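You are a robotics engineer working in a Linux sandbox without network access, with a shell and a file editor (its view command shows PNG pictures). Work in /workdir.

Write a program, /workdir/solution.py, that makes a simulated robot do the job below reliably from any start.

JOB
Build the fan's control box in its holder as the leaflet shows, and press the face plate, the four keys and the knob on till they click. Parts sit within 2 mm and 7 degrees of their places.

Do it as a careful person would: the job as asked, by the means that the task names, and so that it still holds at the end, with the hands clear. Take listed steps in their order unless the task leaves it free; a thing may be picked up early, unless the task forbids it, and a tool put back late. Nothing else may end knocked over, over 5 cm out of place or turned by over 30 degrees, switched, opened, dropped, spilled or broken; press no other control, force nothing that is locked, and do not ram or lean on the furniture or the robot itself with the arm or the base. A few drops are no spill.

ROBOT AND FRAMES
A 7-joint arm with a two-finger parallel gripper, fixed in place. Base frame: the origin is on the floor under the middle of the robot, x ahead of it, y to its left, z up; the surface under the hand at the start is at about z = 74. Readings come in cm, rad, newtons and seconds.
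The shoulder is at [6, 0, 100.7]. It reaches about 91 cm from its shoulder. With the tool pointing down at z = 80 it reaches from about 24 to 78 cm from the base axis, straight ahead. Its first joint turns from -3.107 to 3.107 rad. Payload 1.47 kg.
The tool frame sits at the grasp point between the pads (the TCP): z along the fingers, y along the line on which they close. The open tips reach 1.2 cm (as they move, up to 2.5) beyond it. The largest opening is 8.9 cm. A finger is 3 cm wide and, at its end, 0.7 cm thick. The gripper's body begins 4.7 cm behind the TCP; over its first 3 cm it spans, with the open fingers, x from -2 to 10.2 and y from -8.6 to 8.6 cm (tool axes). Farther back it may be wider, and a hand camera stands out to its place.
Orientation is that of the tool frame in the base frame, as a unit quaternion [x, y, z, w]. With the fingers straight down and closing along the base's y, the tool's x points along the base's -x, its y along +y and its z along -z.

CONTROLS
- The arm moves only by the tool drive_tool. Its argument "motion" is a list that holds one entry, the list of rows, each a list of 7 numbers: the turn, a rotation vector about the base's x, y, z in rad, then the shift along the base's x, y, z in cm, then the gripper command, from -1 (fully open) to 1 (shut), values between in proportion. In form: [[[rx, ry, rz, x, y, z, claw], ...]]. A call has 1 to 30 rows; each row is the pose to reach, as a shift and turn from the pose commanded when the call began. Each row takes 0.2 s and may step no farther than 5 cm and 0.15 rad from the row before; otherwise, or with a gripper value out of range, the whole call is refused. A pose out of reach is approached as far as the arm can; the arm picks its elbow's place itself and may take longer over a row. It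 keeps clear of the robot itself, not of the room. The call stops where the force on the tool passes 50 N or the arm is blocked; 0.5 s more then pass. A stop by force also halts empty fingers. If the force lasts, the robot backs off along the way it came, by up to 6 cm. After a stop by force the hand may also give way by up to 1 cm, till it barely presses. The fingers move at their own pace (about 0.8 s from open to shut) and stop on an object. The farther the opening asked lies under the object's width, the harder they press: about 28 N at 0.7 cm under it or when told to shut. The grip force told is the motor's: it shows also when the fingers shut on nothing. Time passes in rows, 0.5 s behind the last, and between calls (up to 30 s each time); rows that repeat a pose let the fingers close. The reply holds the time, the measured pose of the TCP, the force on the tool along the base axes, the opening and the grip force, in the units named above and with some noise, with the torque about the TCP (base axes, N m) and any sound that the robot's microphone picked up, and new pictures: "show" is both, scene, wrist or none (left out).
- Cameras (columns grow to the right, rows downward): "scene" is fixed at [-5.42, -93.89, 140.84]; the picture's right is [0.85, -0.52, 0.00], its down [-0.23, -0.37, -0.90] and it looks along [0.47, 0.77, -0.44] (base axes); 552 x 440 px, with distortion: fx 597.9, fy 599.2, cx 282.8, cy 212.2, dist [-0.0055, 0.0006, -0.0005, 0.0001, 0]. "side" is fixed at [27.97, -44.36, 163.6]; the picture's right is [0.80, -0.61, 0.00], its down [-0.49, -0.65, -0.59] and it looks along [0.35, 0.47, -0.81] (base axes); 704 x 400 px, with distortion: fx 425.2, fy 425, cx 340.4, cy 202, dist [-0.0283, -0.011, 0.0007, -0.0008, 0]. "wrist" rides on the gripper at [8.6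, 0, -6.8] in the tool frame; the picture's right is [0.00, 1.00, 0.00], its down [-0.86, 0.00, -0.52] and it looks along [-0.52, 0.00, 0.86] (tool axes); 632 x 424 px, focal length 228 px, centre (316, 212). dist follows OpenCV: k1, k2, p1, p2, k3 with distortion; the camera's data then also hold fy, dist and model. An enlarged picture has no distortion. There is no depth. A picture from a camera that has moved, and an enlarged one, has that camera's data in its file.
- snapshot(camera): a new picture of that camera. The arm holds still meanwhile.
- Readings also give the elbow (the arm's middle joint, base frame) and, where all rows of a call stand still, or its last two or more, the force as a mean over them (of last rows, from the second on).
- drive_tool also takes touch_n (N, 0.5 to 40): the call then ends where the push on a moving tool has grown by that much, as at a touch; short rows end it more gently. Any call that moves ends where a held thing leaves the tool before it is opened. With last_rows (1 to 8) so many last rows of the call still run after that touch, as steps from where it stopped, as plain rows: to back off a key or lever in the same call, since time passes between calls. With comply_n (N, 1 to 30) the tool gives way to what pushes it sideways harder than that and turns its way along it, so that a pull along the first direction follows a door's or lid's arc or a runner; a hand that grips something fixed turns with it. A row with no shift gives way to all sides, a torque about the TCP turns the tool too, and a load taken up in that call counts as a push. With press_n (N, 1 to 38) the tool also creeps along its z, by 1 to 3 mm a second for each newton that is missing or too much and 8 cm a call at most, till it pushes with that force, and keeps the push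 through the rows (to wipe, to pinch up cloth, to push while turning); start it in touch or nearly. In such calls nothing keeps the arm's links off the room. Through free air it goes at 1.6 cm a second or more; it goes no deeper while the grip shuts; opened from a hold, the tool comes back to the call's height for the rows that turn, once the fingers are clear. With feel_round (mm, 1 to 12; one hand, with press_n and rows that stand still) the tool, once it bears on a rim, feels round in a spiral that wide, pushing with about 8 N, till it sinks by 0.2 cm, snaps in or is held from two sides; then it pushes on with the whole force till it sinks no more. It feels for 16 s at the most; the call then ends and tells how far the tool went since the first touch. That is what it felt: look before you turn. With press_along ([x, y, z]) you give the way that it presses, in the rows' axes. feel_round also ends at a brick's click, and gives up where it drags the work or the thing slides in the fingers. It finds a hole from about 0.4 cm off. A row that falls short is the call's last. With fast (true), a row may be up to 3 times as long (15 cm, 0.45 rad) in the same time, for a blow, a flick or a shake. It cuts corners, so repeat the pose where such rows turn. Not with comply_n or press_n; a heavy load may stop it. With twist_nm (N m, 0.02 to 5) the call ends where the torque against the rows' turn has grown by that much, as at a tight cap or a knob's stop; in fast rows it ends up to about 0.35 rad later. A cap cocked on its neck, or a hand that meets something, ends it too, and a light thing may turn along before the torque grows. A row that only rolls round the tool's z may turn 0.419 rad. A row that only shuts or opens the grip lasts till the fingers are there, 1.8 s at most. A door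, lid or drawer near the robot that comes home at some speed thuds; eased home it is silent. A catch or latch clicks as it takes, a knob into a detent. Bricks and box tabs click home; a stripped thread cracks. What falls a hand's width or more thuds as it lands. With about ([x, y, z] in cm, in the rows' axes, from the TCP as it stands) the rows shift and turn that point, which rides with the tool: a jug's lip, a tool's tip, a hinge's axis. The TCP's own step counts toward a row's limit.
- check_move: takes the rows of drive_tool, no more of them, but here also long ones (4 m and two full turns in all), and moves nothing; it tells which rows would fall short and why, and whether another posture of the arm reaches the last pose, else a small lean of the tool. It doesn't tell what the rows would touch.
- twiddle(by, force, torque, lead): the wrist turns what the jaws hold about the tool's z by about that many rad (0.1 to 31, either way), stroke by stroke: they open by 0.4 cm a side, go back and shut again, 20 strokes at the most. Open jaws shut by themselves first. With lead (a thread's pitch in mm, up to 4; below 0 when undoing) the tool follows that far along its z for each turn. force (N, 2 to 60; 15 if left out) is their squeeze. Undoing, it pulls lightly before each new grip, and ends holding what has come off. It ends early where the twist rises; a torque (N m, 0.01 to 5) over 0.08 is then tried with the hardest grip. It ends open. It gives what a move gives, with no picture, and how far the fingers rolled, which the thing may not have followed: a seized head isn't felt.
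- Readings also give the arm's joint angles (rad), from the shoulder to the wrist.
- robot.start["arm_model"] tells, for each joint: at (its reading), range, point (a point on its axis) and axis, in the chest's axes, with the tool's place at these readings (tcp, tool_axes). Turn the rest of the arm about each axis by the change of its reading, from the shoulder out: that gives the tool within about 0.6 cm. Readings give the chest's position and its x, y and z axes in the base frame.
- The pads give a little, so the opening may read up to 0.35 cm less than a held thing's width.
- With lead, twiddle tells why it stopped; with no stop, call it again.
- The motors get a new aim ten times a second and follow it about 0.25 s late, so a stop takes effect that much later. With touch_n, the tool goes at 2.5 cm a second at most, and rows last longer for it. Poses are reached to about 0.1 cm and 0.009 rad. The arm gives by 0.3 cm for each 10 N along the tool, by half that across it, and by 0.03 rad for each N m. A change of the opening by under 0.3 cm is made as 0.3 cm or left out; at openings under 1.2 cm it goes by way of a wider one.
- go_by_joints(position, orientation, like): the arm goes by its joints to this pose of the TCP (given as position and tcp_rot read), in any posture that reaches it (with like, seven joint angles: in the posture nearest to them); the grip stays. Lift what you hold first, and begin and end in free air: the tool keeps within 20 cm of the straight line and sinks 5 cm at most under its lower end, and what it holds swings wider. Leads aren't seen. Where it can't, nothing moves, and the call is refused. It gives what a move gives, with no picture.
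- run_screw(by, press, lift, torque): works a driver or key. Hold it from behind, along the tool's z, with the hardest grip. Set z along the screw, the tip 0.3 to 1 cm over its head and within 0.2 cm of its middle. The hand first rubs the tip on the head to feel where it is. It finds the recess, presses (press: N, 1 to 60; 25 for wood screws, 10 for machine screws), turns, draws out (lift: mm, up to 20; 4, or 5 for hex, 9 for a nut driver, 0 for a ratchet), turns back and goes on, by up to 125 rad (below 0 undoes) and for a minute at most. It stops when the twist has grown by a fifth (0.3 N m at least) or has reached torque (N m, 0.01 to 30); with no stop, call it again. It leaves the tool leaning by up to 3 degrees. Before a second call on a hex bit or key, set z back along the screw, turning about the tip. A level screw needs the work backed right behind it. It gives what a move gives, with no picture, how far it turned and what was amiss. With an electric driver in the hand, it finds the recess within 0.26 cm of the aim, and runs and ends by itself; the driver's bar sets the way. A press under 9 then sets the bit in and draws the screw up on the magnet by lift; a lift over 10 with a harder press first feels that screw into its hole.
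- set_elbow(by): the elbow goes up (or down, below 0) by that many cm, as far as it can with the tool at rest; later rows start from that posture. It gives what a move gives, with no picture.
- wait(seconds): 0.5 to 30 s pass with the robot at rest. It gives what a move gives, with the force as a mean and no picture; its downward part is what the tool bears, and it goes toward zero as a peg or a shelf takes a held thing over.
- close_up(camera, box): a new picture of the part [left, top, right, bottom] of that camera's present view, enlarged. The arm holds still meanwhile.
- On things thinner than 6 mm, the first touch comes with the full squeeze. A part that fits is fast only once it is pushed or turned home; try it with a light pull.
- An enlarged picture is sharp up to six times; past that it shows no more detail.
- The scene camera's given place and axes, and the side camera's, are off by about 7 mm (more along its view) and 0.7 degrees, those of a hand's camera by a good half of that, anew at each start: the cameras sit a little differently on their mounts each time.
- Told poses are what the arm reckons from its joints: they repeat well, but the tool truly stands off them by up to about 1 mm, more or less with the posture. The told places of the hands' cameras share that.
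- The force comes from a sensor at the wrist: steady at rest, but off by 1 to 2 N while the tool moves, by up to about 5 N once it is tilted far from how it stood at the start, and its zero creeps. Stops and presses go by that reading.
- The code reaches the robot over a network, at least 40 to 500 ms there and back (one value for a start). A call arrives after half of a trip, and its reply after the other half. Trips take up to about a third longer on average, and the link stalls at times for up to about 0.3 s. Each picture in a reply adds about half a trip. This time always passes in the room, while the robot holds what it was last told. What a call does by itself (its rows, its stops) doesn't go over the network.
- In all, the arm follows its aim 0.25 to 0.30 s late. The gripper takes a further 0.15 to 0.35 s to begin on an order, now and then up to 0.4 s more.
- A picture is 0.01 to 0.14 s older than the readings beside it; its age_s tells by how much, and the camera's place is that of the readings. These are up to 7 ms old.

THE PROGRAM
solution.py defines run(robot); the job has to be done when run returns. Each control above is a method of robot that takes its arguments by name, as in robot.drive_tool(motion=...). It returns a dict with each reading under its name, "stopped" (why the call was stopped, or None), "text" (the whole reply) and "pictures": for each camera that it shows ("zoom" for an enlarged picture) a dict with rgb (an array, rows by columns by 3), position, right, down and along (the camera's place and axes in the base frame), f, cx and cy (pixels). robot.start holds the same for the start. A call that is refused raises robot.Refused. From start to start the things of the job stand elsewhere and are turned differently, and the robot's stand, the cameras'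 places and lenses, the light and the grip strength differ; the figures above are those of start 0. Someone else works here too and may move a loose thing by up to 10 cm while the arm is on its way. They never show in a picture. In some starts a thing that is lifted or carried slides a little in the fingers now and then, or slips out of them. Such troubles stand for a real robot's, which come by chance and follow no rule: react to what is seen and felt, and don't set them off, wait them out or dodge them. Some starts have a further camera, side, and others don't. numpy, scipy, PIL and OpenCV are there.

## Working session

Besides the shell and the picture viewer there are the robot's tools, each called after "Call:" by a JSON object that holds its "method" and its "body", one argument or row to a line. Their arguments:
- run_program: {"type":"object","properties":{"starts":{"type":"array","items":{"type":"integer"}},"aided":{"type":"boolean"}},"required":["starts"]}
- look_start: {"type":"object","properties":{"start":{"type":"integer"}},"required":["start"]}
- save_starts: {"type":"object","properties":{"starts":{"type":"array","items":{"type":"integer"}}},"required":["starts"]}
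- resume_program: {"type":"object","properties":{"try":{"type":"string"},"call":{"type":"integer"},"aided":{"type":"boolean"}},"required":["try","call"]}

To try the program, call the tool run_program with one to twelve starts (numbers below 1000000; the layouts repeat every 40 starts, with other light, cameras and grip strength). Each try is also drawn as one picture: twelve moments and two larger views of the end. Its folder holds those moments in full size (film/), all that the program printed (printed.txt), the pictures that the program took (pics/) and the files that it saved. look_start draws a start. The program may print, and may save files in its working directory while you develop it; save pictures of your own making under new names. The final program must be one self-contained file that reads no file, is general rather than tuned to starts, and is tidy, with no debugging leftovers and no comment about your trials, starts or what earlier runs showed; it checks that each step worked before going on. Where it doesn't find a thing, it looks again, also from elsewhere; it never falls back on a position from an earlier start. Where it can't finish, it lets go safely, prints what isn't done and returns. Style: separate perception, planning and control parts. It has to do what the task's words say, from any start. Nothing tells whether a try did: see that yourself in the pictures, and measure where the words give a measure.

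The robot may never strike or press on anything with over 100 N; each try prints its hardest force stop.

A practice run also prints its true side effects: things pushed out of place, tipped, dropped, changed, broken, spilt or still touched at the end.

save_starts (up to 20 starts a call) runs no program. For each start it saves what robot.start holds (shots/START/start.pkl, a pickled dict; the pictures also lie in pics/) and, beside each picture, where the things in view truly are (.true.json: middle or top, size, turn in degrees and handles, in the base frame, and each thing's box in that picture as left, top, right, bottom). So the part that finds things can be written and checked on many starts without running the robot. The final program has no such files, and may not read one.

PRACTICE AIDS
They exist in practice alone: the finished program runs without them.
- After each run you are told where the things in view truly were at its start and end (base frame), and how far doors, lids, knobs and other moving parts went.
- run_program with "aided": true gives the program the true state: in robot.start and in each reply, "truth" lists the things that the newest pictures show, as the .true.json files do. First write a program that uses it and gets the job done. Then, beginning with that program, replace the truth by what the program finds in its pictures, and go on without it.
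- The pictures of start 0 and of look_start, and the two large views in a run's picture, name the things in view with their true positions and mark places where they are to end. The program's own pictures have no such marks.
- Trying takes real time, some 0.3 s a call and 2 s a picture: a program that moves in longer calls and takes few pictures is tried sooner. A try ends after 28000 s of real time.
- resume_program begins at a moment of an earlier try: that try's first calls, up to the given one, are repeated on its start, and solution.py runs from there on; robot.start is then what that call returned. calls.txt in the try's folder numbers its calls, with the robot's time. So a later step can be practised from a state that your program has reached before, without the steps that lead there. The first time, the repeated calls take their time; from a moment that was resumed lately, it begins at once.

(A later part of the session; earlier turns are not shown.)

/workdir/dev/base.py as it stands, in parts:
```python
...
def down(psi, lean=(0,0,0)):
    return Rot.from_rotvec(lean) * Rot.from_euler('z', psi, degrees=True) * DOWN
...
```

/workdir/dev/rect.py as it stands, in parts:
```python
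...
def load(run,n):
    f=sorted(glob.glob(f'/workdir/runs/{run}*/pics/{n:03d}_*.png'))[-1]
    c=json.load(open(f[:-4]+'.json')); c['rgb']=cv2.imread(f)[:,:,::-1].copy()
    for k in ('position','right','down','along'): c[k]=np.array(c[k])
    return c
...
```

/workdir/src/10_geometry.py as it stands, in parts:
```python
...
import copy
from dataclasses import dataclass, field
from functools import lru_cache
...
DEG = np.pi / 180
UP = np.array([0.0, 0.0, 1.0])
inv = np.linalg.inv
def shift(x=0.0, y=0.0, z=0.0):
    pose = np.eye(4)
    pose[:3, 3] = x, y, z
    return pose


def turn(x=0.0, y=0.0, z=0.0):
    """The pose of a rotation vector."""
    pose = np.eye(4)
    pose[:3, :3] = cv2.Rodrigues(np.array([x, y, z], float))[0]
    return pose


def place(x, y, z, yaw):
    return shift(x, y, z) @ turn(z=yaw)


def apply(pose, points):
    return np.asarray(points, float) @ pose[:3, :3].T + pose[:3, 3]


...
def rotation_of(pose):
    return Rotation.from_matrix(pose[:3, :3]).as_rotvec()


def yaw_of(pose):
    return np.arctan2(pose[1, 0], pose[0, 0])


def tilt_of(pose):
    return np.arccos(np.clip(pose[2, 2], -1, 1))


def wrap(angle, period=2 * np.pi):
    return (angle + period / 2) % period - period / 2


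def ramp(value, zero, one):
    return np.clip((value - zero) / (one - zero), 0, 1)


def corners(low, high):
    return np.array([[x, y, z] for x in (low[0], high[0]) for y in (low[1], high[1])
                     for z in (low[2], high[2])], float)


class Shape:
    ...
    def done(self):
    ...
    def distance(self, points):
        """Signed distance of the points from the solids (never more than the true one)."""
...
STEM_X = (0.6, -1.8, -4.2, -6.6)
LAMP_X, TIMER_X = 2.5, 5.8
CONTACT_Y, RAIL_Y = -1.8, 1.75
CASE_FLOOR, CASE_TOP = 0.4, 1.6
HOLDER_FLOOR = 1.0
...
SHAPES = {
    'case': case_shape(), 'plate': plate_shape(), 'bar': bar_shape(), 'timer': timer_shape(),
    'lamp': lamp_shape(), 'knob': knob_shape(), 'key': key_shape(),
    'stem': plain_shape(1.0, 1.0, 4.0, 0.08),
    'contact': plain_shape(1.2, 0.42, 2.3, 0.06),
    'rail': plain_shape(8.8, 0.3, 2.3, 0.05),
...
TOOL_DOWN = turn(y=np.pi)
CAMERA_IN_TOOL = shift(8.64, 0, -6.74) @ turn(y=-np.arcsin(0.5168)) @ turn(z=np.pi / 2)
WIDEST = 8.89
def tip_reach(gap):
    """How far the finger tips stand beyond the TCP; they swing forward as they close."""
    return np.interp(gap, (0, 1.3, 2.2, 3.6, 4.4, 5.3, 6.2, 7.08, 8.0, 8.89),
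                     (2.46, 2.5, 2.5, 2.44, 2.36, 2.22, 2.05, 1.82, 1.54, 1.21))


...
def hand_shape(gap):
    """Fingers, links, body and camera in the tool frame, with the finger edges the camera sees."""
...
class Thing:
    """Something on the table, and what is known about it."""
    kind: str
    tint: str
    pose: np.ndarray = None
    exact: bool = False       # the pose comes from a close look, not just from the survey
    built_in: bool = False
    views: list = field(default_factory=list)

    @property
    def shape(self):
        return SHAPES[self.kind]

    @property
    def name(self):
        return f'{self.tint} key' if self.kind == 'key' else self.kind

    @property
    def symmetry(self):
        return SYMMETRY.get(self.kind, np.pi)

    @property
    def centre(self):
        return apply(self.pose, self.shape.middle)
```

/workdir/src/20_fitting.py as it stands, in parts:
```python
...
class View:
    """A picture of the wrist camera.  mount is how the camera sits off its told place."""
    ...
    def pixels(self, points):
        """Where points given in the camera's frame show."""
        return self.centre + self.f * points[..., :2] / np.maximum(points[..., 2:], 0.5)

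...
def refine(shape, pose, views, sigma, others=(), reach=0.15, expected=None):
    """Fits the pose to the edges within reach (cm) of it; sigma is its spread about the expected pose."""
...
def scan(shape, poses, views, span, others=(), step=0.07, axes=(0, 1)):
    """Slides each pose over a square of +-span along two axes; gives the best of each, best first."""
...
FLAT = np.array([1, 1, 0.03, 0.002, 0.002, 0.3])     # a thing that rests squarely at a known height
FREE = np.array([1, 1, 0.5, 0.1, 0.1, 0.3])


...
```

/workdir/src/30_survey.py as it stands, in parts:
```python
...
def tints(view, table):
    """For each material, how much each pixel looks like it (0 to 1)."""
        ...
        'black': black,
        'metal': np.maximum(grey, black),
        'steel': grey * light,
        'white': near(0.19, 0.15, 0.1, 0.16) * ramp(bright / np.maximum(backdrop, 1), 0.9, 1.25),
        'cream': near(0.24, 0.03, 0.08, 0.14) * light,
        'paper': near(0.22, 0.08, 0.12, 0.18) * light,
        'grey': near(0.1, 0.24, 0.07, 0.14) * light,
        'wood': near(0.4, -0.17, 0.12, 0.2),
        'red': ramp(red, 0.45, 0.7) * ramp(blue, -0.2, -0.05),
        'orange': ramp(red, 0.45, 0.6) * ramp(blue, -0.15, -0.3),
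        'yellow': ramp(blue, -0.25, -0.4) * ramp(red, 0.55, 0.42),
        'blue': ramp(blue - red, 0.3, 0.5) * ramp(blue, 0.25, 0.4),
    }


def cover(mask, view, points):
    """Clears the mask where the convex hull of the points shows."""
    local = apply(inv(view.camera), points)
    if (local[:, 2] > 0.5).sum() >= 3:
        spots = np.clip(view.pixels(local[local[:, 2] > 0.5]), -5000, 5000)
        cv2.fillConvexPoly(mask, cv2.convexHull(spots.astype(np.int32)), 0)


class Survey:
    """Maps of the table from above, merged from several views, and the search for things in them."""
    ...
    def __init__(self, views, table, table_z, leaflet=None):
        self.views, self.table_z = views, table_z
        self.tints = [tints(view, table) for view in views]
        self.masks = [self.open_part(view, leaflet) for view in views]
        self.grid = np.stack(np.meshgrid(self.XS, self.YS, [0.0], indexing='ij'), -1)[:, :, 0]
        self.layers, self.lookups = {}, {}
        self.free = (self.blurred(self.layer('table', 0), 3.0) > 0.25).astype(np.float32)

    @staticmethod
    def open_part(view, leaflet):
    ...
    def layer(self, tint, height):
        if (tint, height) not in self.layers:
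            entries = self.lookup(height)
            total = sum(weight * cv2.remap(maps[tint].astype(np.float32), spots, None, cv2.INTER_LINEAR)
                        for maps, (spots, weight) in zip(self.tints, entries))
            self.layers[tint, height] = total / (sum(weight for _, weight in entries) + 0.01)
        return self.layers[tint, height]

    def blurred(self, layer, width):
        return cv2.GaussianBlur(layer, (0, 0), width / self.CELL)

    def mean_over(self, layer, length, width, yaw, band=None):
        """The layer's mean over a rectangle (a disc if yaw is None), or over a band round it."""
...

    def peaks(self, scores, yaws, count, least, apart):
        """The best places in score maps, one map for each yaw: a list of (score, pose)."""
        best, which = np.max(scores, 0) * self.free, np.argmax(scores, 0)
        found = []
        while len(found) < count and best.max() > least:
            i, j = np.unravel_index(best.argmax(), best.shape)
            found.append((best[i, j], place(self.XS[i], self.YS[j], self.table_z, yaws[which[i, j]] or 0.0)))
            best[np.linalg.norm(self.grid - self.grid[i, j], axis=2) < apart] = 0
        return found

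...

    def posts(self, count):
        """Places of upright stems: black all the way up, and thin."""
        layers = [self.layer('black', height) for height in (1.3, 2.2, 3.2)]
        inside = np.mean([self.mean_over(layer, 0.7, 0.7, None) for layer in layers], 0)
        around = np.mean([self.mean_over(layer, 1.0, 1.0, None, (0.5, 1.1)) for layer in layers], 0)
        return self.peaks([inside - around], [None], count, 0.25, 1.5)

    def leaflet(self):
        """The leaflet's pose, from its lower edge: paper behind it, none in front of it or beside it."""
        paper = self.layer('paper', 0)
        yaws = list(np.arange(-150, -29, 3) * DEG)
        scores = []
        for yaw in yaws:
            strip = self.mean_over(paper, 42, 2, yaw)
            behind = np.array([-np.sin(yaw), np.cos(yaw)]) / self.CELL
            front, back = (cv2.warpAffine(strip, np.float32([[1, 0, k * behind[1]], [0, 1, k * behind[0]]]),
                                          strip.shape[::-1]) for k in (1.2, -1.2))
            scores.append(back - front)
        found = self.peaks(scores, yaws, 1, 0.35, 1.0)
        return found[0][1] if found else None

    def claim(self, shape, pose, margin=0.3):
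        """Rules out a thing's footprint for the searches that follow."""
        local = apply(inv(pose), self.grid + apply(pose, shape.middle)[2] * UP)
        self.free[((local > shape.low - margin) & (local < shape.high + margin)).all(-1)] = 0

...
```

View /workdir/start0/pics/000_side.png

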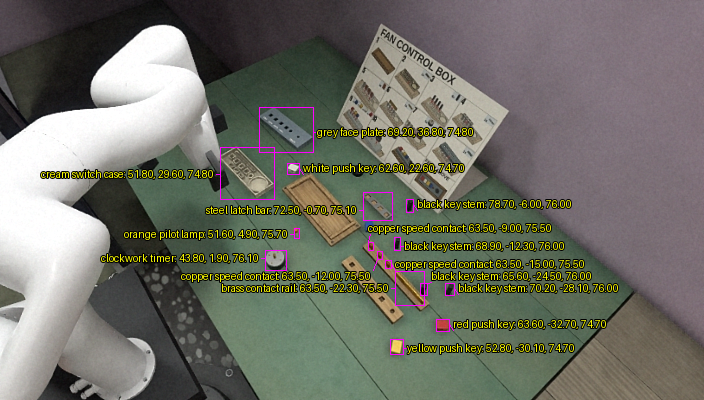

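```bash
cd /workdir; cat dev/base.py dev/tsurvey.py dev/mont.py dev/build.sh; ls runs/009_start0 runs/009_start0/pics | head -50; cat shots/0/pics/*side*.true.json 2>/dev/null | head -c 1500; ls shots/0 shots/0/*
```

```text
import numpy as np, pickle, time
import cv2
from scipy.spatial.transform import Rotation as Rot
DOWN = Rot.from_quat([0,1,0,0])
def down(psi, lean=(0,0,0)):
    return Rot.from_rotvec(lean) * Rot.from_euler('z', psi, degrees=True) * DOWN
class Arm:
    def __init__(s, robot):
        s.r = robot; s.last = st = robot.start
        s.p = np.array(st['position'], float); R = Rot.from_quat(st['tcp_rot']); s.claw=-1.0
        x = R.apply([-1,0,0]); psi = np.degrees(np.arctan2(x[1],x[0]))
        want = np.degrees(np.arctan2(s.p[1], s.p[0]-6)+np.pi-st['joint angles'][6])
        s.psi = psi+360*round((want-psi)/360); s.lean=np.zeros(3)
    def go(s, p=None, psi=None, lean=None, claw=None, step=4.0, hold=0, **kw):
        p = s.p if p is None else np.array(p, float); psi = s.psi if psi is None else psi
        lean = s.lean if lean is None else np.array(lean,float)
        claw = s.claw if claw is None else claw
        while True:
            d = p - s.p; dpsi = psi-s.psi; dl=lean-s.lean
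            n = max(1, int(np.ceil(max(np.linalg.norm(d)/step, (abs(np.radians(dpsi))+np.linalg.norm(dl))/0.14))))
            m = min(n, 20)
            R0=down(s.psi,s.lean)
            rows = [[*(down(s.psi+dpsi*k/n, s.lean+dl*k/n)*R0.inv()).as_rotvec(), *(d*k/n), claw] for k in range(1, m+1)]
            rows += [rows[-1]]*hold
            r = s.r.drive_tool(motion=[[[float(x) for x in row] for row in rows]], **kw)
            s.last = r; s.claw = claw
            if r['stopped']:
                print('STOP', r['stopped'])
                s.p = np.array(r['position']); return r
            s.p = s.p + d*m/n; s.psi+=dpsi*m/n; s.lean=s.lean+dl*m/n
            if m == n: return r
    def zoom(s, pt, rad):
        R=Rot.from_quat(s.last['tcp_rot']); c=np.array(s.last['position'])+R.apply([8.62,0,-6.76])
        ax=R.apply([[0,1,0],[-.8563,0,-.5164],[-.5164,0,.8563]])
        q=ax@(np.array(pt)-c); u=316+227.6*q[0]/q[2]; v=212+227.6*q[1]/q[2]
        h=max(227.6*rad/q[2],35.4); w=h*632/424
        u=min(max(u,w),632-w); v=min(max(v,h),424-h)
        return s.r.close_up(camera='wrist', box=[int(u-w),int(v-h),int(u+w),int(v+h)])
from sol import *
import glob, json, sys, time
def loadview(f,gap=.6,mount=np.eye(4)):
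    c=json.load(open(f[:-4]+'.json')); c['rgb']=cv2.imread(f)[:,:,::-1].copy(); return View(c,gap,mount)
def truth(s):
    n={}
    for f in glob.glob(f'../shots/{s}/pics/*.true.json'):
        for t in json.load(open(f))['things']: n[(t['name'],tuple(t['centre']))]=t
    return list(n.values())
if __name__=='__main__':
  ims=[]
  for s in (0,2,4,5):
    t0=time.time()
    V=[loadview(f) for f in sorted(glob.glob(f'../runs/009_start{s}/pics/*wrist.png'))[1:]]
    tab=table_colour(V); S=Survey(V,tab,74); leaf=S.leaflet(); print('start',s,'leaflet',leaf[:2,3],round(yaw_of(leaf)/DEG))
    S=Survey(V,tab,74,leaf); T=truth(s)
    for k,t,n in [('holder','wood',1),('contact rack','wood',1),('spare rack','wood',1),('case','cream',1),('plate','grey',1),('timer','metal',1),('bar','steel',1),('block','wood',1),('knob','black',1),('key','red',1),('key','yellow',1),('key','blue',1),('key','white',1),('lamp','orange',1),('stem','black',4)]:
        th=Thing(k,t); c=S.candidates(th); out=[]
        for sc,p in c:
            e=[np.hypot(*(p[:2,3]-q['centre'][:2])) for q in T if k in q['name'] and (k!='key' or t in q['name'] and 'stem' not in q['name'])]
            out.append(f'{sc:.2f}'+(f'[{min(e):.1f}]' if e else f'({p[0,3]},{p[1,3]},{yaw_of(p)/DEG:.0f})'))
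        print('  ',th.name,*out)
        for sc,p in c[:n]: S.claim(th.shape,p)
    print('time',time.time()-t0)
    ims.append(np.dstack([S.layer('black',2.2),S.layer('table',0)*.5*S.free,S.layer('steel',.6)])[::-1,::-1])
  cv2.imwrite('../v/m.png',(np.vstack([np.hstack(ims[:2]),np.hstack(ims[2:])])[:,:,::-1]*255).clip(0,255).astype('u1'))
import sys
from PIL import Image, ImageDraw
def mont(fs,out,cols=2,scale=1.0):
    ims=[Image.open(f).convert('RGB') for f in fs]
    w,h=int(ims[0].width*scale),int(ims[0].height*scale)
    M=Image.new('RGB',(w*cols,h*((len(ims)+cols-1)//cols)))
    for i,(im,f) in enumerate(zip(ims,fs)):
        im=im.resize((w,h),Image.LANCZOS); ImageDraw.Draw(im).text((4,4),f.split('/')[-1],fill=(255,0,0)); M.paste(im,((i%cols)*w,(i//cols)*h))
    M.save(out)
if __name__=='__main__':
    import glob
    run,cols,scale=sys.argv[1],int(sys.argv[2]),float(sys.argv[3])
    d=glob.glob(f'/workdir/runs/{run}*/pics')[0]
    fs=[sorted(glob.glob(f'{d}/{int(n):03d}_*.png'))[-1] for n in sys.argv[4:]]
    mont(fs,'/workdir/v/m.png',cols,scale)
#!/bin/bash
cd /workdir; cat src/*.py > solution.py
if [ "$1" == dbg ]; then cat dev/debug.py >> solution.py; fi
python3 -m py_compile solution.py && cp solution.py dev/sol.py
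runs/009_start0:
calls.txt
film
film.png
pics
printed.txt
solution.py

runs/009_start0/pics:
000_scene.json
000_scene.png
000_side.json
000_side.png
000_wrist.json
000_wrist.png
001_wrist.json
001_wrist.png
002_wrist.json
002_wrist.png
004_wrist.json
004_wrist.png
005_wrist.json
005_wrist.png
006_wrist.json
006_wrist.png
008_wrist.json
008_wrist.png
009_wrist.json
009_wrist.png
010_wrist.json
010_wrist.png
012_wrist.json
012_wrist.png
013_wrist.json
013_wrist.png
{"time_s": 0.0, "things": [{"name": "cream switch case", "centre": [51.8, 29.6, 74.8], "size": [17.6, 5.8, 1.6], "yaw": -86.0, "tilt": 0, "foot_top_z": [74.0, 75.6], "box": [220, 147, 274, 199]}, {"name": "black key stem", "centre": [78.7, -6.0, 76.0], "size": [1.0, 1.0, 4.0], "yaw": -19.0, "tilt": 0, "foot_top_z": [74.0, 78.0], "box": [406, 199, 413, 212]}, {"name": "black key stem", "centre": [68.9, -12.3, 76.0], "size": [1.0, 1.0, 4.0], "yaw": -54.0, "tilt": 0, "foot_top_z": [74.0, 78.0], "box": [394, 237, 400, 250]}, {"name": "black key stem", "centre": [65.6, -24.5, 76.0], "size": [1.0, 1.0, 4.0], "yaw": 41.0, "tilt": 0, "foot_top_z": [74.0, 78.0], "box": [420, 283, 427, 295]}, {"name": "black key stem", "centre": [70.2, -28.1, 76.0], "size": [1.0, 1.0, 4.0], "yaw": 124.0, "tilt": 0, "foot_top_z": [74.0, 78.0], "box": [445, 283, 454, 295]}, {"name": "orange pilot lamp", "centre": [51.6, 4.9, 75.7], "size": [0.9, 0.9, 3.4], "yaw": 81.0, "tilt": 0, "foot_top_z": [74.0, 77.4], "box": [294, 228, 299, 238]}, {"name": "steel latch bar", "centre": [72.5, -0.7, 75.1], "size": [9.2, 2.0, 0.4], "yaw": -89.0, "tilt": 0, "foot_top_z": [74.9, 75.3], "box": [363, 192, 392, 220]}, {"name": "copper speed contact", "centre": [63.5, -9.0, 75.5], "size": [1.2, 0.5, 2.3], "yaw": -90.0, "tilt": 0, "foot_top_z": [74.4, 76.7], "box":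 [368, 242, 373, 250]}, {"name": "copper speed contact", "centre": [63.5, -12.0, 75.5], "size": [1.2, 0.5, 2.3], "yaw": -90.0, "tilt": 0, "foot_top_z": [74.4, 76.7shots/0/start.pkl

shots/0:
pics
start.pkl

shots/0/pics:
000_scene.json
000_scene.png
000_scene.true.json
000_side.json
000_side.png
000_side.true.json
000_wrist.json
000_wrist.png
000_wrist.true.json
```

```bash
cd /workdir; python3 - <<'E'
import pickle, numpy as np
for s in (0,3,7):
    d=pickle.load(open(f'shots/{s}/start.pkl','rb'))
    if s==0:
        print([k for k in d]); m=d['arm_model']; print(m.keys() if hasattr(m,'keys') else type(m)); print(str(m)[:1500])
    print(d['position'],d['tcp_rot'],d['joint angles'],d['chest position'])
E
nproc; free -g | head -2
```

```text
['stopped', 'text', 'time', 'position', 'tcp_rot', 'force', 'torque', 'finger_gap', 'grip_force', 'joint angles', 'elbow', 'chest position', 'chest axes', 'pictures', 'arm_model']
dict_keys(['at', 'range', 'point', 'axis', 'slides', 'tcp', 'tool_axes'])
{'at': [1.26641, -0.57823, -0.72658, 2.28272, -0.38258, 1.33046, -2.4192], 'range': [[-3.05433, 3.05433], [-2.02458, 2.05949], [-3.05433, 3.05433], [-0.05236, 3.15905], [-3.05433, 3.05433], [-1.65806, 3.10669], [-3.05433, 3.05433]], 'point': [[6.0, 0.0, 0.0], [6.0, 0.0, 0.0], [1.2, -15.28, 24.54], [5.51, -13.19, 26.68], [33.67, 7.76, 25.52], [33.67, 7.76, 25.52], [39.38, 12.78, 15.82]], 'axis': [[0.0, 0.0, 1.0], [-0.954, 0.2997, 0.0], [-0.1638, -0.5215, 0.8374], [-0.5464, 0.7547, 0.3631], [0.7289, 0.642, -0.2378], [-0.6609, 0.7505, 0.0006], [-0.0002, 0.0006, -1.0]], 'slides': [False, False, False, False, False, False, False], 'tcp': [39.37, 12.79, 0.84], 'tool_axes': [[-1.0, 0.0003, 0.0002], [0.0003, 1.0, 0.0006], [-0.0002, 0.0006, -1.0]]}
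[39.37, 12.79, 101.54] [0.0, 1.0, 0.0, 0.0] [1.267, -0.578, -0.726, 2.283, -0.382, 1.33, -2.419] [-0.01, -0.0, 100.72]
[46.22, 2.41, 103.16] [0.0, 1.0, 0.001, 0.001] [0.911, -0.361, -0.733, 2.115, -0.246, 1.306, -2.864] [-0.0, -0.0, 100.7]
[45.79, 6.74, 98.55] [0.001, 1.0, 0.0, 0.0] [1.59, -0.744, -1.134, 2.183, -0.675, 1.381, -2.405] [0.01, 0.02, 100.71]
2
               total        used        free      shared  buff/cache   available
Mem:               3           0           3           0           0           3
```

```bash
cd /workdir; python3 - <<'E'
import re
p='src/30_survey.py'; s=open(p).read()
s=s.replace("""        self.free = (self.blurred(self.layer('table', 0), 3.0) > 0.25).astype(np.float32)
""","""        self.free = self.table_top()
        if leaflet is not None:
            self.claim(SHAPES['leaflet'], leaflet, 0.8)
""")
s=s.replace("""    def blurred(self, layer, width):
        return cv2.GaussianBlur(layer, (0, 0), width / self.CELL)
""","""    def table_top(self):
        \"\"\"The cells that lie well inside the green table top.\"\"\"
        green = (cv2.GaussianBlur(self.layer('table', 0), (0, 0), 0.5 / self.CELL) > 0.6).astype(np.uint8)
        green = cv2.morphologyEx(green, cv2.MORPH_OPEN, np.ones((9, 9), np.uint8))
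        outlines = cv2.findContours(green, cv2.RETR_EXTERNAL, cv2.CHAIN_APPROX_SIMPLE)[0]
        large = [outline for outline in outlines if cv2.contourArea(outline) * self.CELL ** 2 > 150]
        top = np.zeros(green.shape, np.float32)
        if large:
            cv2.fillConvexPoly(top, cv2.convexHull(np.concatenate(large)), 1)
        return cv2.erode(top, np.ones((11, 11), np.uint8))
""")
s=s.replace("""        'red': ramp""","""        'rack': ramp(red, 0.15, 0.25) * ramp(blue, -0.02, -0.1),
        'red': ramp""")
open(p,'w').write(s)
E
dev/build.sh; cd dev; sed -i "s/('contact rack','wood',1),('spare rack','wood',1)/('contact rack','rack',2)/" tsurvey.py; python3 tsurvey.py
```

```text
start 0 leaflet [83.25  9.75] -90
   holder 0.86(61.0,8.25,90) 0.42(60.0,-17.25,90) 0.22(61.5,21.25,85)
   contact rack 0.77(63.5,-17.5,90) 0.39(63.75,-5.5,85) 0.28(54.75,-25.75,65)
   case 0.89[0.4] 0.28[10.4] 0.25[11.2]
   plate 0.87[0.2] 0.29[10.4] 0.25[10.8]
   timer 0.79[0.3] 0.39[71.8] 0.39[33.1]
   bar 0.68[0.3] 0.31[24.0] 0.28[31.1]
   block 0.53(56.25,-12.0,90) 0.51(56.25,-22.25,90) 0.44(56.25,-17.0,90)
   knob 0.79(76.0,11.5,0) 0.41(89.75,32.5,0) 0.38(69.0,-12.75,0)
   red key 0.85[0.2]
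   yellow key 0.84[0.1]
   blue key 0.85(67.0,-4.25,0)
   white key 0.89[0.2]
   lamp 0.92[0.2]
   stem 0.82[0.3] 0.81[0.1] 0.78[0.1] 0.77[0.2] 0.65[39.2] 0.50[39.5] 0.45[38.9]
time 8.595811367034912
start 2 leaflet [77.   6.5] -93
   holder 0.78(54.5,12.0,90) 0.41(53.75,-12.25,90) 0.20(55.0,25.0,85)
   contact rack 0.74(57.0,-12.75,90) 0.39(57.5,-0.75,90) 0.24(52.75,-24.0,105)
   case 0.72[0.8] 0.22[30.4]
   plate 0.82[0.9] 0.24[10.1] 0.23[11.4]
   timer 0.60[1.2] 0.39[33.3] 0.35[68.0]
   bar 0.53[0.5] 0.28[32.1] 0.25[24.8]
   block 0.48(52.0,-7.25,90) 0.44(52.25,-16.75,90) 0.36(66.5,4.75,105)
   knob 0.66(68.25,33.25,0) 0.38(65.5,11.25,0)
   red key 0.62[0.6]
   yellow key 0.64[1.5]
   blue key 0.70(46.75,19.75,0)
   white key 0.47[1.4]
   lamp 0.24[0.5] 0.23[1.0] 0.22[2.1]
   stem 0.67[0.6] 0.64[0.4] 0.51[0.6] 0.50[0.9] 0.35[34.8] 0.33[12.1] 0.33[17.0]
time 8.247766971588135
start 4 leaflet [83.25 -1.75] -90
   holder 0.85(60.5,-2.0,90) 0.42(59.75,-26.25,90) 0.23(59.75,11.0,95)
   contact rack 0.72(63.25,-27.0,90) 0.34(63.5,-15.0,85) 0.25(56.0,-36.75,85)
   case 0.93[0.7] 0.27[10.6] 0.26[11.0]
   plate 0.88[0.5] 0.27[11.1] 0.25[10.1]
   timer 0.75[0.4] 0.47[16.1] 0.40[7.8]
   bar 0.72[0.4] 0.29[18.9] 0.26[15.2]
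   block 0.84(72.0,-10.25,90) 0.43(56.0,-21.5,85) 0.41(56.0,-32.0,95)
   knob 0.44(49.25,-38.5,0) 0.43(44.25,10.25,0) 0.42(90.75,21.5,0)
   red key 0.39[0.5]
   yellow key 0.85[0.5]
   blue key 0.92(47.75,-17.0,0)
   white key 0.90[0.5] 0.31[24.4]
   lamp 0.91[0.6] 0.33[27.6] 0.29[23.7]
   stem 0.81[0.9] 0.79[0.4] 0.68[0.4] 0.49[22.1] 0.39[24.3] 0.32[24.9] 0.28[21.2]
time 8.318606615066528
start 5 leaflet [84.25  8.25] -90
   holder 0.96(61.0,8.0,90) 0.47(60.25,-17.0,90) 0.25(61.0,21.0,90)
   contact rack 0.91(63.5,-17.5,90) 0.43(64.0,-5.5,85) 0.31(63.5,-29.5,90)
   case 0.86[0.5] 0.26[10.2] 0.22[11.1]
   plate 0.91[0.4] 0.27[10.6] 0.27[10.8]
   timer 0.74[0.3] 0.48[33.9] 0.41[16.9]
   bar 0.82[0.2] 0.28[10.4] 0.26[24.4]
   block 0.84(72.75,-0.5,90) 0.51(56.5,-12.0,90) 0.48(56.75,-22.5,95)
   knob 0.57(44.75,-1.75,0) 0.38(47.75,-21.5,0)
   red key 0.82[0.1]
   yellow key 0.86[0.2]
   blue key 0.86(69.5,14.0,0)
   white key 0.77[0.5]
   lamp 0.84[0.4]
   stem 0.81[0.4] 0.79[0.2] 0.61[0.3] 0.53[0.2] 0.42[26.7] 0.28[27.6] 0.28[10.2]
time 9.813056230545044
```

```bash
cd /workdir; ls runs/009_start4/pics/*wrist.png | tr '\n' ' '; python3 dev/mont.py 009_start4 2 1.0 2 4 8 9
```

```text
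runs/009_start4/pics/000_wrist.png runs/009_start4/pics/001_wrist.png runs/009_start4/pics/002_wrist.png runs/009_start4/pics/004_wrist.png runs/009_start4/pics/005_wrist.png runs/009_start4/pics/006_wrist.png runs/009_start4/pics/008_wrist.png runs/009_start4/pics/009_wrist.png runs/009_start4/pics/010_wrist.png runs/009_start4/pics/012_wrist.png runs/009_start4/pics/013_wrist.png 
```

View /workdir/v/m.png

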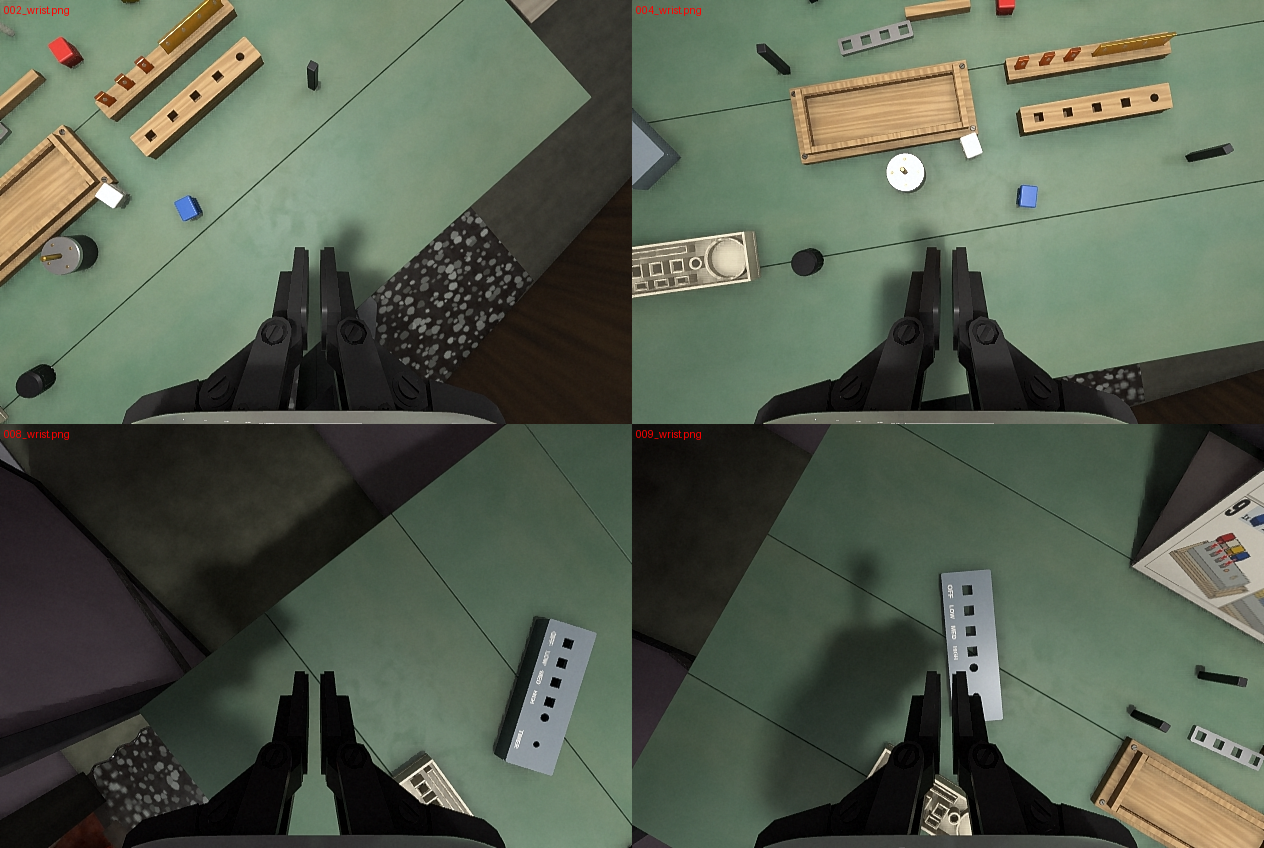

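```bash
cd /workdir; python3 - <<'E'
p='src/30_survey.py'; s=open(p).read()
a=s.index("    def peaks(self"); b=s.index("    def posts(self")
s=s[:a]+'''    def peaks(self, scores, yaws, count, least, apart=(1.5, 1.5)):
        """The best places in score maps, one map for each yaw: a list of (score, pose)."""
        best, which = np.max(scores, 0) * self.free, np.argmax(scores, 0)
        found = []
        while len(found) < count and best.max() > least:
            i, j = np.unravel_index(best.argmax(), best.shape)
            pose = place(self.XS[i], self.YS[j], self.table_z, yaws[which[i, j]] or 0.0)
            found.append((best[i, j], pose))
            best[(np.abs(apply(inv(pose), self.grid)[..., :2]) < apart).all(-1)] = 0
        return found

    def patches(self, tint, height, length, width=None, count=3, least=0.25):
        """Places of a rectangle (a disc without width) of one tint that ends where it should."""
        layer = self.layer(tint, height)
        yaws = [None] if width is None else list(np.arange(0, 180, 5 if length > 5 else 15) * DEG)
        width = width or length
        scores = [self.mean_over(layer, length, width, yaw) - self.mean_over(layer, length, width, yaw, (0.4, 1.1))
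                  for yaw in yaws]
        return self.peaks(scores, yaws, count, least, (max(length, 1.5), max(width, 1.5)))

'''+s[b:]
s=s.replace("count, 0.25, 1.5)","count, 0.25)").replace("yaws, 1, 0.35, 1.0)","yaws, 1, 0.35)")
open(p,'w').write(s)
p='src/10_geometry.py'; s=open(p).read()
s=s.replace("""    built_in: bool = False
    views: list = field(default_factory=list)
""","""    built_in: bool = False
""").replace("from dataclasses import dataclass, field","from dataclasses import dataclass")
open(p,'w').write(s)
E
cat > src/35_recognising.py <<'E'


# ======================================================================================
# Perception: close looks
# ======================================================================================

def silhouette(view, shape, pose):
    """A mask of the pixels that show the shape, without those of the hand."""
    outside = np.ones(view.rgb.shape[:2], np.float32)
    for low, high in shape.bounds:
        inset = 0.15 * np.minimum(high - low, 2)
        cover(outside, view, apply(pose, corners(low + inset, high - inset)))
    return (outside == 0) & (Survey.open_part(view, None) > 0)


def colour_fits(thing, pose, view, table):
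    """Whether the picture shows the thing's colour where the pose puts it."""
    inside = silhouette(view, thing.shape, pose)
    if not inside.any():
        return False
    maps = tints(view, table)
    return maps['table'][inside].mean() < 0.45 and (thing.kind != 'key' or maps[thing.tint][inside].mean() > 0.3)


def turned_guesses(thing, guess):
    """The poses to try for a thing that the survey has placed roughly."""
    if thing.symmetry == 0:
        yaws = [0.0]
    elif thing.shape.size[0] < 5:
        yaws = np.arange(0, thing.symmetry, 7.5 * DEG)
    else:
        yaws = np.add.outer(np.arange(0, thing.symmetry - 0.1, np.pi), np.arange(-4, 5) * 1.5 * DEG).ravel()
    return [guess @ turn(z=yaw) for yaw in yaws]


def recognise(thing, guesses, view, others, span):
    """The best fit of the thing to one picture, from guesses that are good to within span."""
    fits = []
    for pose in scan(thing.shape, guesses, [view], span, others)[:4]:
        flat = refine(thing.shape, pose, [view], FLAT, others, 0.2)
        loose = refine(thing.shape, flat.pose, [view], FREE, others, 0.2)
        fits.append(loose if loose.strength > flat.strength + 0.1 else flat)
    return max(fits, key=lambda fit: fit.strength)


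def upright(pose, shape):
    """The pose with its tilt taken out, about the shape's middle."""
    return shift(*apply(pose, shape.middle)) @ turn(z=yaw_of(pose)) @ shift(*-shape.middle)


def pinpoint(thing, views, others):
    """The exact pose from views that differ by a shift of the hand; a slight tilt is taken as none."""
    shape = thing.shape
    loose = refine(shape, thing.pose, views, FREE, others, 0.2)
    level = refine(shape, upright(loose.pose, shape), views, LEVEL, others, 0.1)
    leaning = tilt_of(loose.pose) > 1.5 * DEG and loose.strength > level.strength + 0.02
    return loose if leaning else level


class Eyes:
    """Takes the wrist camera's pictures."""

    def __init__(self, robot, arm):
        self.robot, self.arm = robot, arm
        self.mount = np.eye(4)
        self.frame = View(robot.start['pictures']['wrist'], arm.gap, self.mount)

    def wide(self):
        return View(self.robot.snapshot(camera='wrist')['pictures']['wrist'], self.arm.gap, self.mount)

    def zoom(self, points, margin=0.5):
        """An enlarged picture that holds the points and margin (cm) round them."""
        local = apply(inv(self.arm.pose @ CAMERA_IN_TOOL @ self.mount), points)
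        spots, size = self.frame.pixels(local), self.frame.size
        border = margin * self.frame.f / max(local[:, 2].min(), 5)
        low, high = np.clip(spots.min(0) - border, 0, size), np.clip(spots.max(0) + border, 0, size)
        half = size / 2 * np.clip(((high - low) / size).max(), 1 / 6, 0.9)
        middle = np.clip((low + high) / 2, half, size - half)
        box = [int(round(value)) for value in (*(middle - half), *(middle + half))]
        return View(self.robot.close_up(camera='wrist', box=box)['pictures']['zoom'], self.arm.gap, self.mount)
E
python3 - <<'E'
p='/workdir/src/20_fitting.py'; s=open(p).read()
s=s.replace("""FREE = np.array([1, 1, 0.5, 0.1, 0.1, 0.3])
""","""LEVEL = np.array([1, 1, 0.15, 0.002, 0.002, 0.3])    # the same, with the height left to the pictures
FREE = np.array([1, 1, 0.3, 0.1, 0.1, 0.3])
""")
open(p,'w').write(s)
E
cat > src/40_planning.py <<'E'


# ======================================================================================
# Planning
# ======================================================================================

SHOULDER = np.array([6.0, 0.0, 100.7])
CRUISE = 6.5        # height over the table of the lowest point of hand and load on their way


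class Stuck(Exception):
    """Something can't be done."""


def bearing(point):
    return np.arctan2(point[1] - SHOULDER[1], point[0] - SHOULDER[0])


def lean_and_roll(pose):
    """A tool pose's lean (a level rotation vector) and its turn about the vertical.

    The roll is counted so that it passes no stop of the wrist: half a turn more than the tool's
    bearing has the camera on the side away from the robot."""
    axis = np.cross(-UP, pose[:3, 2])
    size = np.linalg.norm(axis)
    lean = axis / max(size, 1e-9) * np.arctan2(size, -pose[2, 2])
    middle = bearing(pose[:3, 3]) + np.pi
    return lean, middle + wrap(yaw_of(turn(*-lean) @ pose @ inv(TOOL_DOWN)) - middle)


def wrist_twist(pose):
    """How far the wrist is turned from the middle of its range."""
    return abs(lean_and_roll(pose)[1] - bearing(pose[:3, 3]) - np.pi)


def reachable(pose):
    flange = pose[:3, 3] - 24.7 * pose[:3, 2] - SHOULDER
    across = flange - (flange @ pose[:3, 2]) * pose[:3, 2]
    wrist = flange - 7.6 * across / np.linalg.norm(across)
    return np.linalg.norm(wrist) < 64.0 and np.hypot(*flange[:2]) > 20 and wrist_twist(pose) < 140 * DEG


def between(start, end, step, roll=None, turn_step=0.13):
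    """Tool poses from start (left out) to end, at most step apart; roll is the start's, if known."""
    (lean0, roll0), (lean1, roll1) = lean_and_roll(start), lean_and_roll(end)
    roll0 = roll0 if roll is None else roll
    way = end[:3, 3] - start[:3, 3]
    angle = abs(roll1 - roll0) + np.linalg.norm(lean1 - lean0)
    count = int(np.ceil(max(np.linalg.norm(way) / step, angle / turn_step, 1e-6)))
    return [shift(*(start[:3, 3] + t * way)) @ turn(*(lean0 + t * (lean1 - lean0)))
            @ turn(z=roll0 + t * (roll1 - roll0)) @ TOOL_DOWN for t in np.arange(1, count + 1) / count]


class Scene:
    """What is known to stand on the table."""

    def __init__(self, table_z):
        self.table_z = table_z
        self.things = []

    def the(self, kind):
        return next(thing for thing in self.things if thing.kind == kind)

    def standing(self, *but):
        return [thing for thing in self.things if thing.pose is not None and thing not in but]

    def hiding(self, thing, *but):
        """Shapes and poses of the things that may hide some of this one."""
        return [(other.shape, other.pose) for other in self.standing(thing, *but) if other.kind != 'leaflet'
                and np.linalg.norm(other.centre - thing.centre) < 6 + (other.shape.size[0] + thing.shape.size[0]) / 2]

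    def clearance(self, points, *but):
        """The room between the points and the things, up to 2 cm; the leaflet gets a wider berth."""
        room = 2.0
        for thing in self.standing(*but):
            berth = 1.0 if thing.kind == 'leaflet' else 0.0 if thing.exact else 0.5
            local = apply(inv(thing.pose), points)
            local = local[((local > thing.shape.low - room - berth) & (local < thing.shape.high + room + berth)).all(1)]
            if len(local):
                room = min(room, thing.shape.distance(local).min() - berth)
        return room

    def hand_room(self, pose, gap, *but):
        points = apply(pose, hand_shape(round(gap, 1)).body)
        return -1.0 if points[:, 2].min() < self.table_z else self.clearance(points, *but)


def plan_route(scene, start, end, bulk, load=None):
    """Poses that lead from start to end: up, across (round the leaflet if need be) and down.

    bulk holds points of the hand and its load in the tool frame."""
    def raised(pose, extra=0.0):
        lack = scene.table_z + CRUISE + extra - apply(pose, bulk)[:, 2].min()
        return shift(z=max(lack, 0)) @ pose

    def drawn_in(pose, by):
        return shift(-by * np.cos(bearing(pose[:3, 3])), -by * np.sin(bearing(pose[:3, 3]))) @ pose

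    def free(route):
        for a, b in zip(route, route[1:]):
            for pose in between(a, b, 3.0, turn_step=0.25)[:-1]:
                points = apply(pose, bulk)
                if not reachable(pose) or points[:, 2].min() < scene.table_z + CRUISE - 1.2:
                    return False
                if scene.clearance(points, load) < 0.3:
                    return False
        return True

    for extra in (0, 2, 5):
        first, last = raised(start, extra), raised(end, extra)
        for by_first, by_last in ((0, 0), (0, 10), (10, 0), (10, 10), (20, 20)):
            route = [first, drawn_in(first, by_first), drawn_in(last, by_last), last]
            if free(route):
                return route + [end]
    raise Stuck('no free way was found for the hand')


def camera_pose(eye, roll, lean):
    """The tool pose that has the camera at eye, leaning so that the camera looks more downward."""
    pose = turn(z=roll) @ TOOL_DOWN @ turn(y=lean)
    return shift(*(eye - apply(pose, CAMERA_IN_TOOL[:3, 3]))) @ pose


def plan_look(scene, point, height, gap, twists=(0, -45, 45, -90, 90)):
    """A tool pose from which the camera looks down on the point, as steeply as can be."""
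    outward = np.array([np.cos(bearing(point)), np.sin(bearing(point)), 0])
    for back in (0, 4, 8, 14):
        for lean in (12, 25, 38) if back < 8 else (38, 52):
            for twist in twists:
                eye = np.r_[point[:2], scene.table_z + height] - back * outward
                pose = camera_pose(eye, bearing(point) + np.pi + twist * DEG, lean * DEG)
                if reachable(pose) and scene.hand_room(pose, gap) > 1.0:
                    return pose
    raise Stuck('no place was found to look from')


@dataclass
class Step:
    """One part's way into the box."""
    kind: str
    tint: str
    base: str           # the thing that it is lined up with
    seat: np.ndarray    # its place, in the frame of that thing
    entry: float        # how far above its place it first meets something
    grips: list         # (turn of the hand, x, y, height of the finger tips) in the seated part's frame
    snaps: bool = False


def leaflet_steps():
    """The steps as the leaflet shows them."""
    def across(offsets, tips):
        return [(yaw, x, 0, tips) for x in offsets for yaw in (0, np.pi)]

    steps = [Step('case', 'cream', 'holder', shift(z=HOLDER_FLOOR), 0.8, across((0, 1.5, -1.5, 3, -3), 0.92))]
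    steps += [Step('stem', 'black', 'case', shift(x, 0, CASE_FLOOR), 1.2, [(0, 0, 0, 2.3)]) for x in STEM_X]
    steps += [Step('bar', 'steel', 'case', shift(-3, 0, CASE_TOP), 2.8, across((0, 1.2, -1.2, 2.4, -2.4), 0.04))]
    steps += [Step('contact', 'orange', 'case', shift(x, CONTACT_Y, CASE_FLOOR), 0.9, [(-np.pi / 2, 0, -1.15, 1.4)])
              for x in STEM_X[:3]]
    steps += [Step('rail', 'yellow', 'case', shift(-3, RAIL_Y, CASE_FLOOR), 0.6, [(0, 5.1, 0, 1.7), (np.pi, -5.1, 0, 1.7)]),
              Step('timer', 'metal', 'case', shift(TIMER_X, 0, CASE_FLOOR), 0.7, across((0,), 1.35)),
              Step('lamp', 'orange', 'case', shift(LAMP_X, 0, CASE_FLOOR), 1.0, across((0.45,), 2.4)),
              Step('plate', 'grey', 'case', shift(z=CASE_TOP), 2.9, across((0, 1.5, -1.5, 3, -3), 0.4), True)]
    steps += [Step('key', tint, 'plate', shift(x, 0, 1.8), 1.0, [(0, -0.4, 0, 0.55)], True)
              for tint, x in zip(('blue', 'yellow', 'white', 'red'), STEM_X)]
    return steps + [Step('knob', 'black', 'plate', shift(TIMER_X, 0, 1.8), 1.1, across((0,), 0.4), True)]


@dataclass
class Grasp:
    tool: np.ndarray    # the tool's pose in the part's frame
    width: float
    opening: float
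    seat_turn: float = 0.0    # by how much the part's frame is turned once it is seated


def width_across(thing, yaw):
    if thing.symmetry == 0:
        return thing.shape.size[0]
    return abs(np.sin(yaw)) * thing.shape.size[0] + abs(np.cos(yaw)) * thing.shape.size[1]


def like_turns(thing):
    """The turns about its z that leave a part as it was."""
    return np.arange(0, 2 * np.pi - 0.01, thing.symmetry or 15 * DEG)


def widest_opening(scene, thing, pose, width):
    """An opening with which the fingers get round the thing, and the room that they have then."""
    for spare in (1.4, 0.7):
        room = scene.hand_room(pose, width + spare, thing)
        if room > 0.25:
            break
    return width + spare, room


def plan_grasp(scene, thing, step):
    """The best grasp that suits both where the thing stands and its seat, or None."""
    seat = scene.the(step.base).pose @ step.seat
    options = []
    for rank, (yaw, x, y, tips) in enumerate(step.grips):
        width = width_across(thing, yaw)
        tool = shift(x, y, tips + tip_reach(width)) @ turn(z=yaw) @ TOOL_DOWN
        if not reachable(seat @ tool):
            continue
        for like in like_turns(thing):
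            pose = thing.pose @ turn(z=like) @ tool
            if reachable(pose) and reachable(shift(z=CRUISE) @ pose):
                opening, room = widest_opening(scene, thing, pose, width)
                if room > 0.1:
                    merit = min(room, 0.8) + 0.3 * (opening - width) - 0.03 * rank - 0.1 * wrist_twist(pose)
                    options.append((merit, Grasp(turn(z=like) @ tool, width, opening, -like)))
    return max(options, key=lambda option: option[0], default=(0, None))[1]
E
cat > src/50_control.py <<'E'


# ======================================================================================
# Control
# ======================================================================================

class Arm:
    """Drives the tool and keeps its latest readings."""

    def __init__(self, robot):
        self.robot = robot
        self.reply = robot.start
        self.claw = self.claw_for(self.gap)

    @staticmethod
    def claw_for(gap):
        return float(np.clip(1 - 2 * gap / WIDEST, -1, 1))

    @property
    def pose(self):
        pose = shift(*self.reply['position'])
        pose[:3, :3] = Rotation.from_quat(self.reply['tcp_rot']).as_matrix()
        return pose

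    @property
    def gap(self):
        return max(self.reply['finger_gap'], 0.0)

    @property
    def roll(self):
        """The turn about the vertical, with the whole turns that the last joint has in it."""
        rough = bearing(self.pose[:3, 3]) + np.pi - self.reply['joint angles'][6]
        return rough + wrap(lean_and_roll(self.pose)[1] - rough)

    def drive(self, poses, **options):
        """One call through the poses.  Tells whether it ran to its end."""
        here = self.pose
        rows = [[*rotation_of(pose @ inv(here)), *(pose[:3, 3] - here[:3, 3]), self.claw] for pose in poses]
        self.reply = self.robot.drive_tool(motion=[[[float(value) for value in row] for row in rows]], **options)
        return not self.reply['stopped']

    def move(self, *goals, step=4.0, **options):
        """Goes through the goals in straight lines.  Tells whether nothing stopped it."""
        poses, start, roll = [], self.pose, self.roll
        for goal in goals:
            poses += between(start, goal, step, roll)
            start, roll = goal, None
        return all(self.drive(poses[first:first + 28], **options) for first in range(0, len(poses), 28))

    def rise(self, height, step=1.5):
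        return self.move(shift(z=height) @ self.pose, step=step)

    def feel_to(self, goal, force, step=0.3):
        """Goes towards the goal till it touches something.  Tells whether it did."""
        return not self.move(goal, step=step, touch_n=force)

    def open_to(self, gap):
        self.claw = self.claw_for(gap)
        self.drive([self.pose])

    def shut(self):
        self.open_to(0.0)
E
```

```text
(no output)
```

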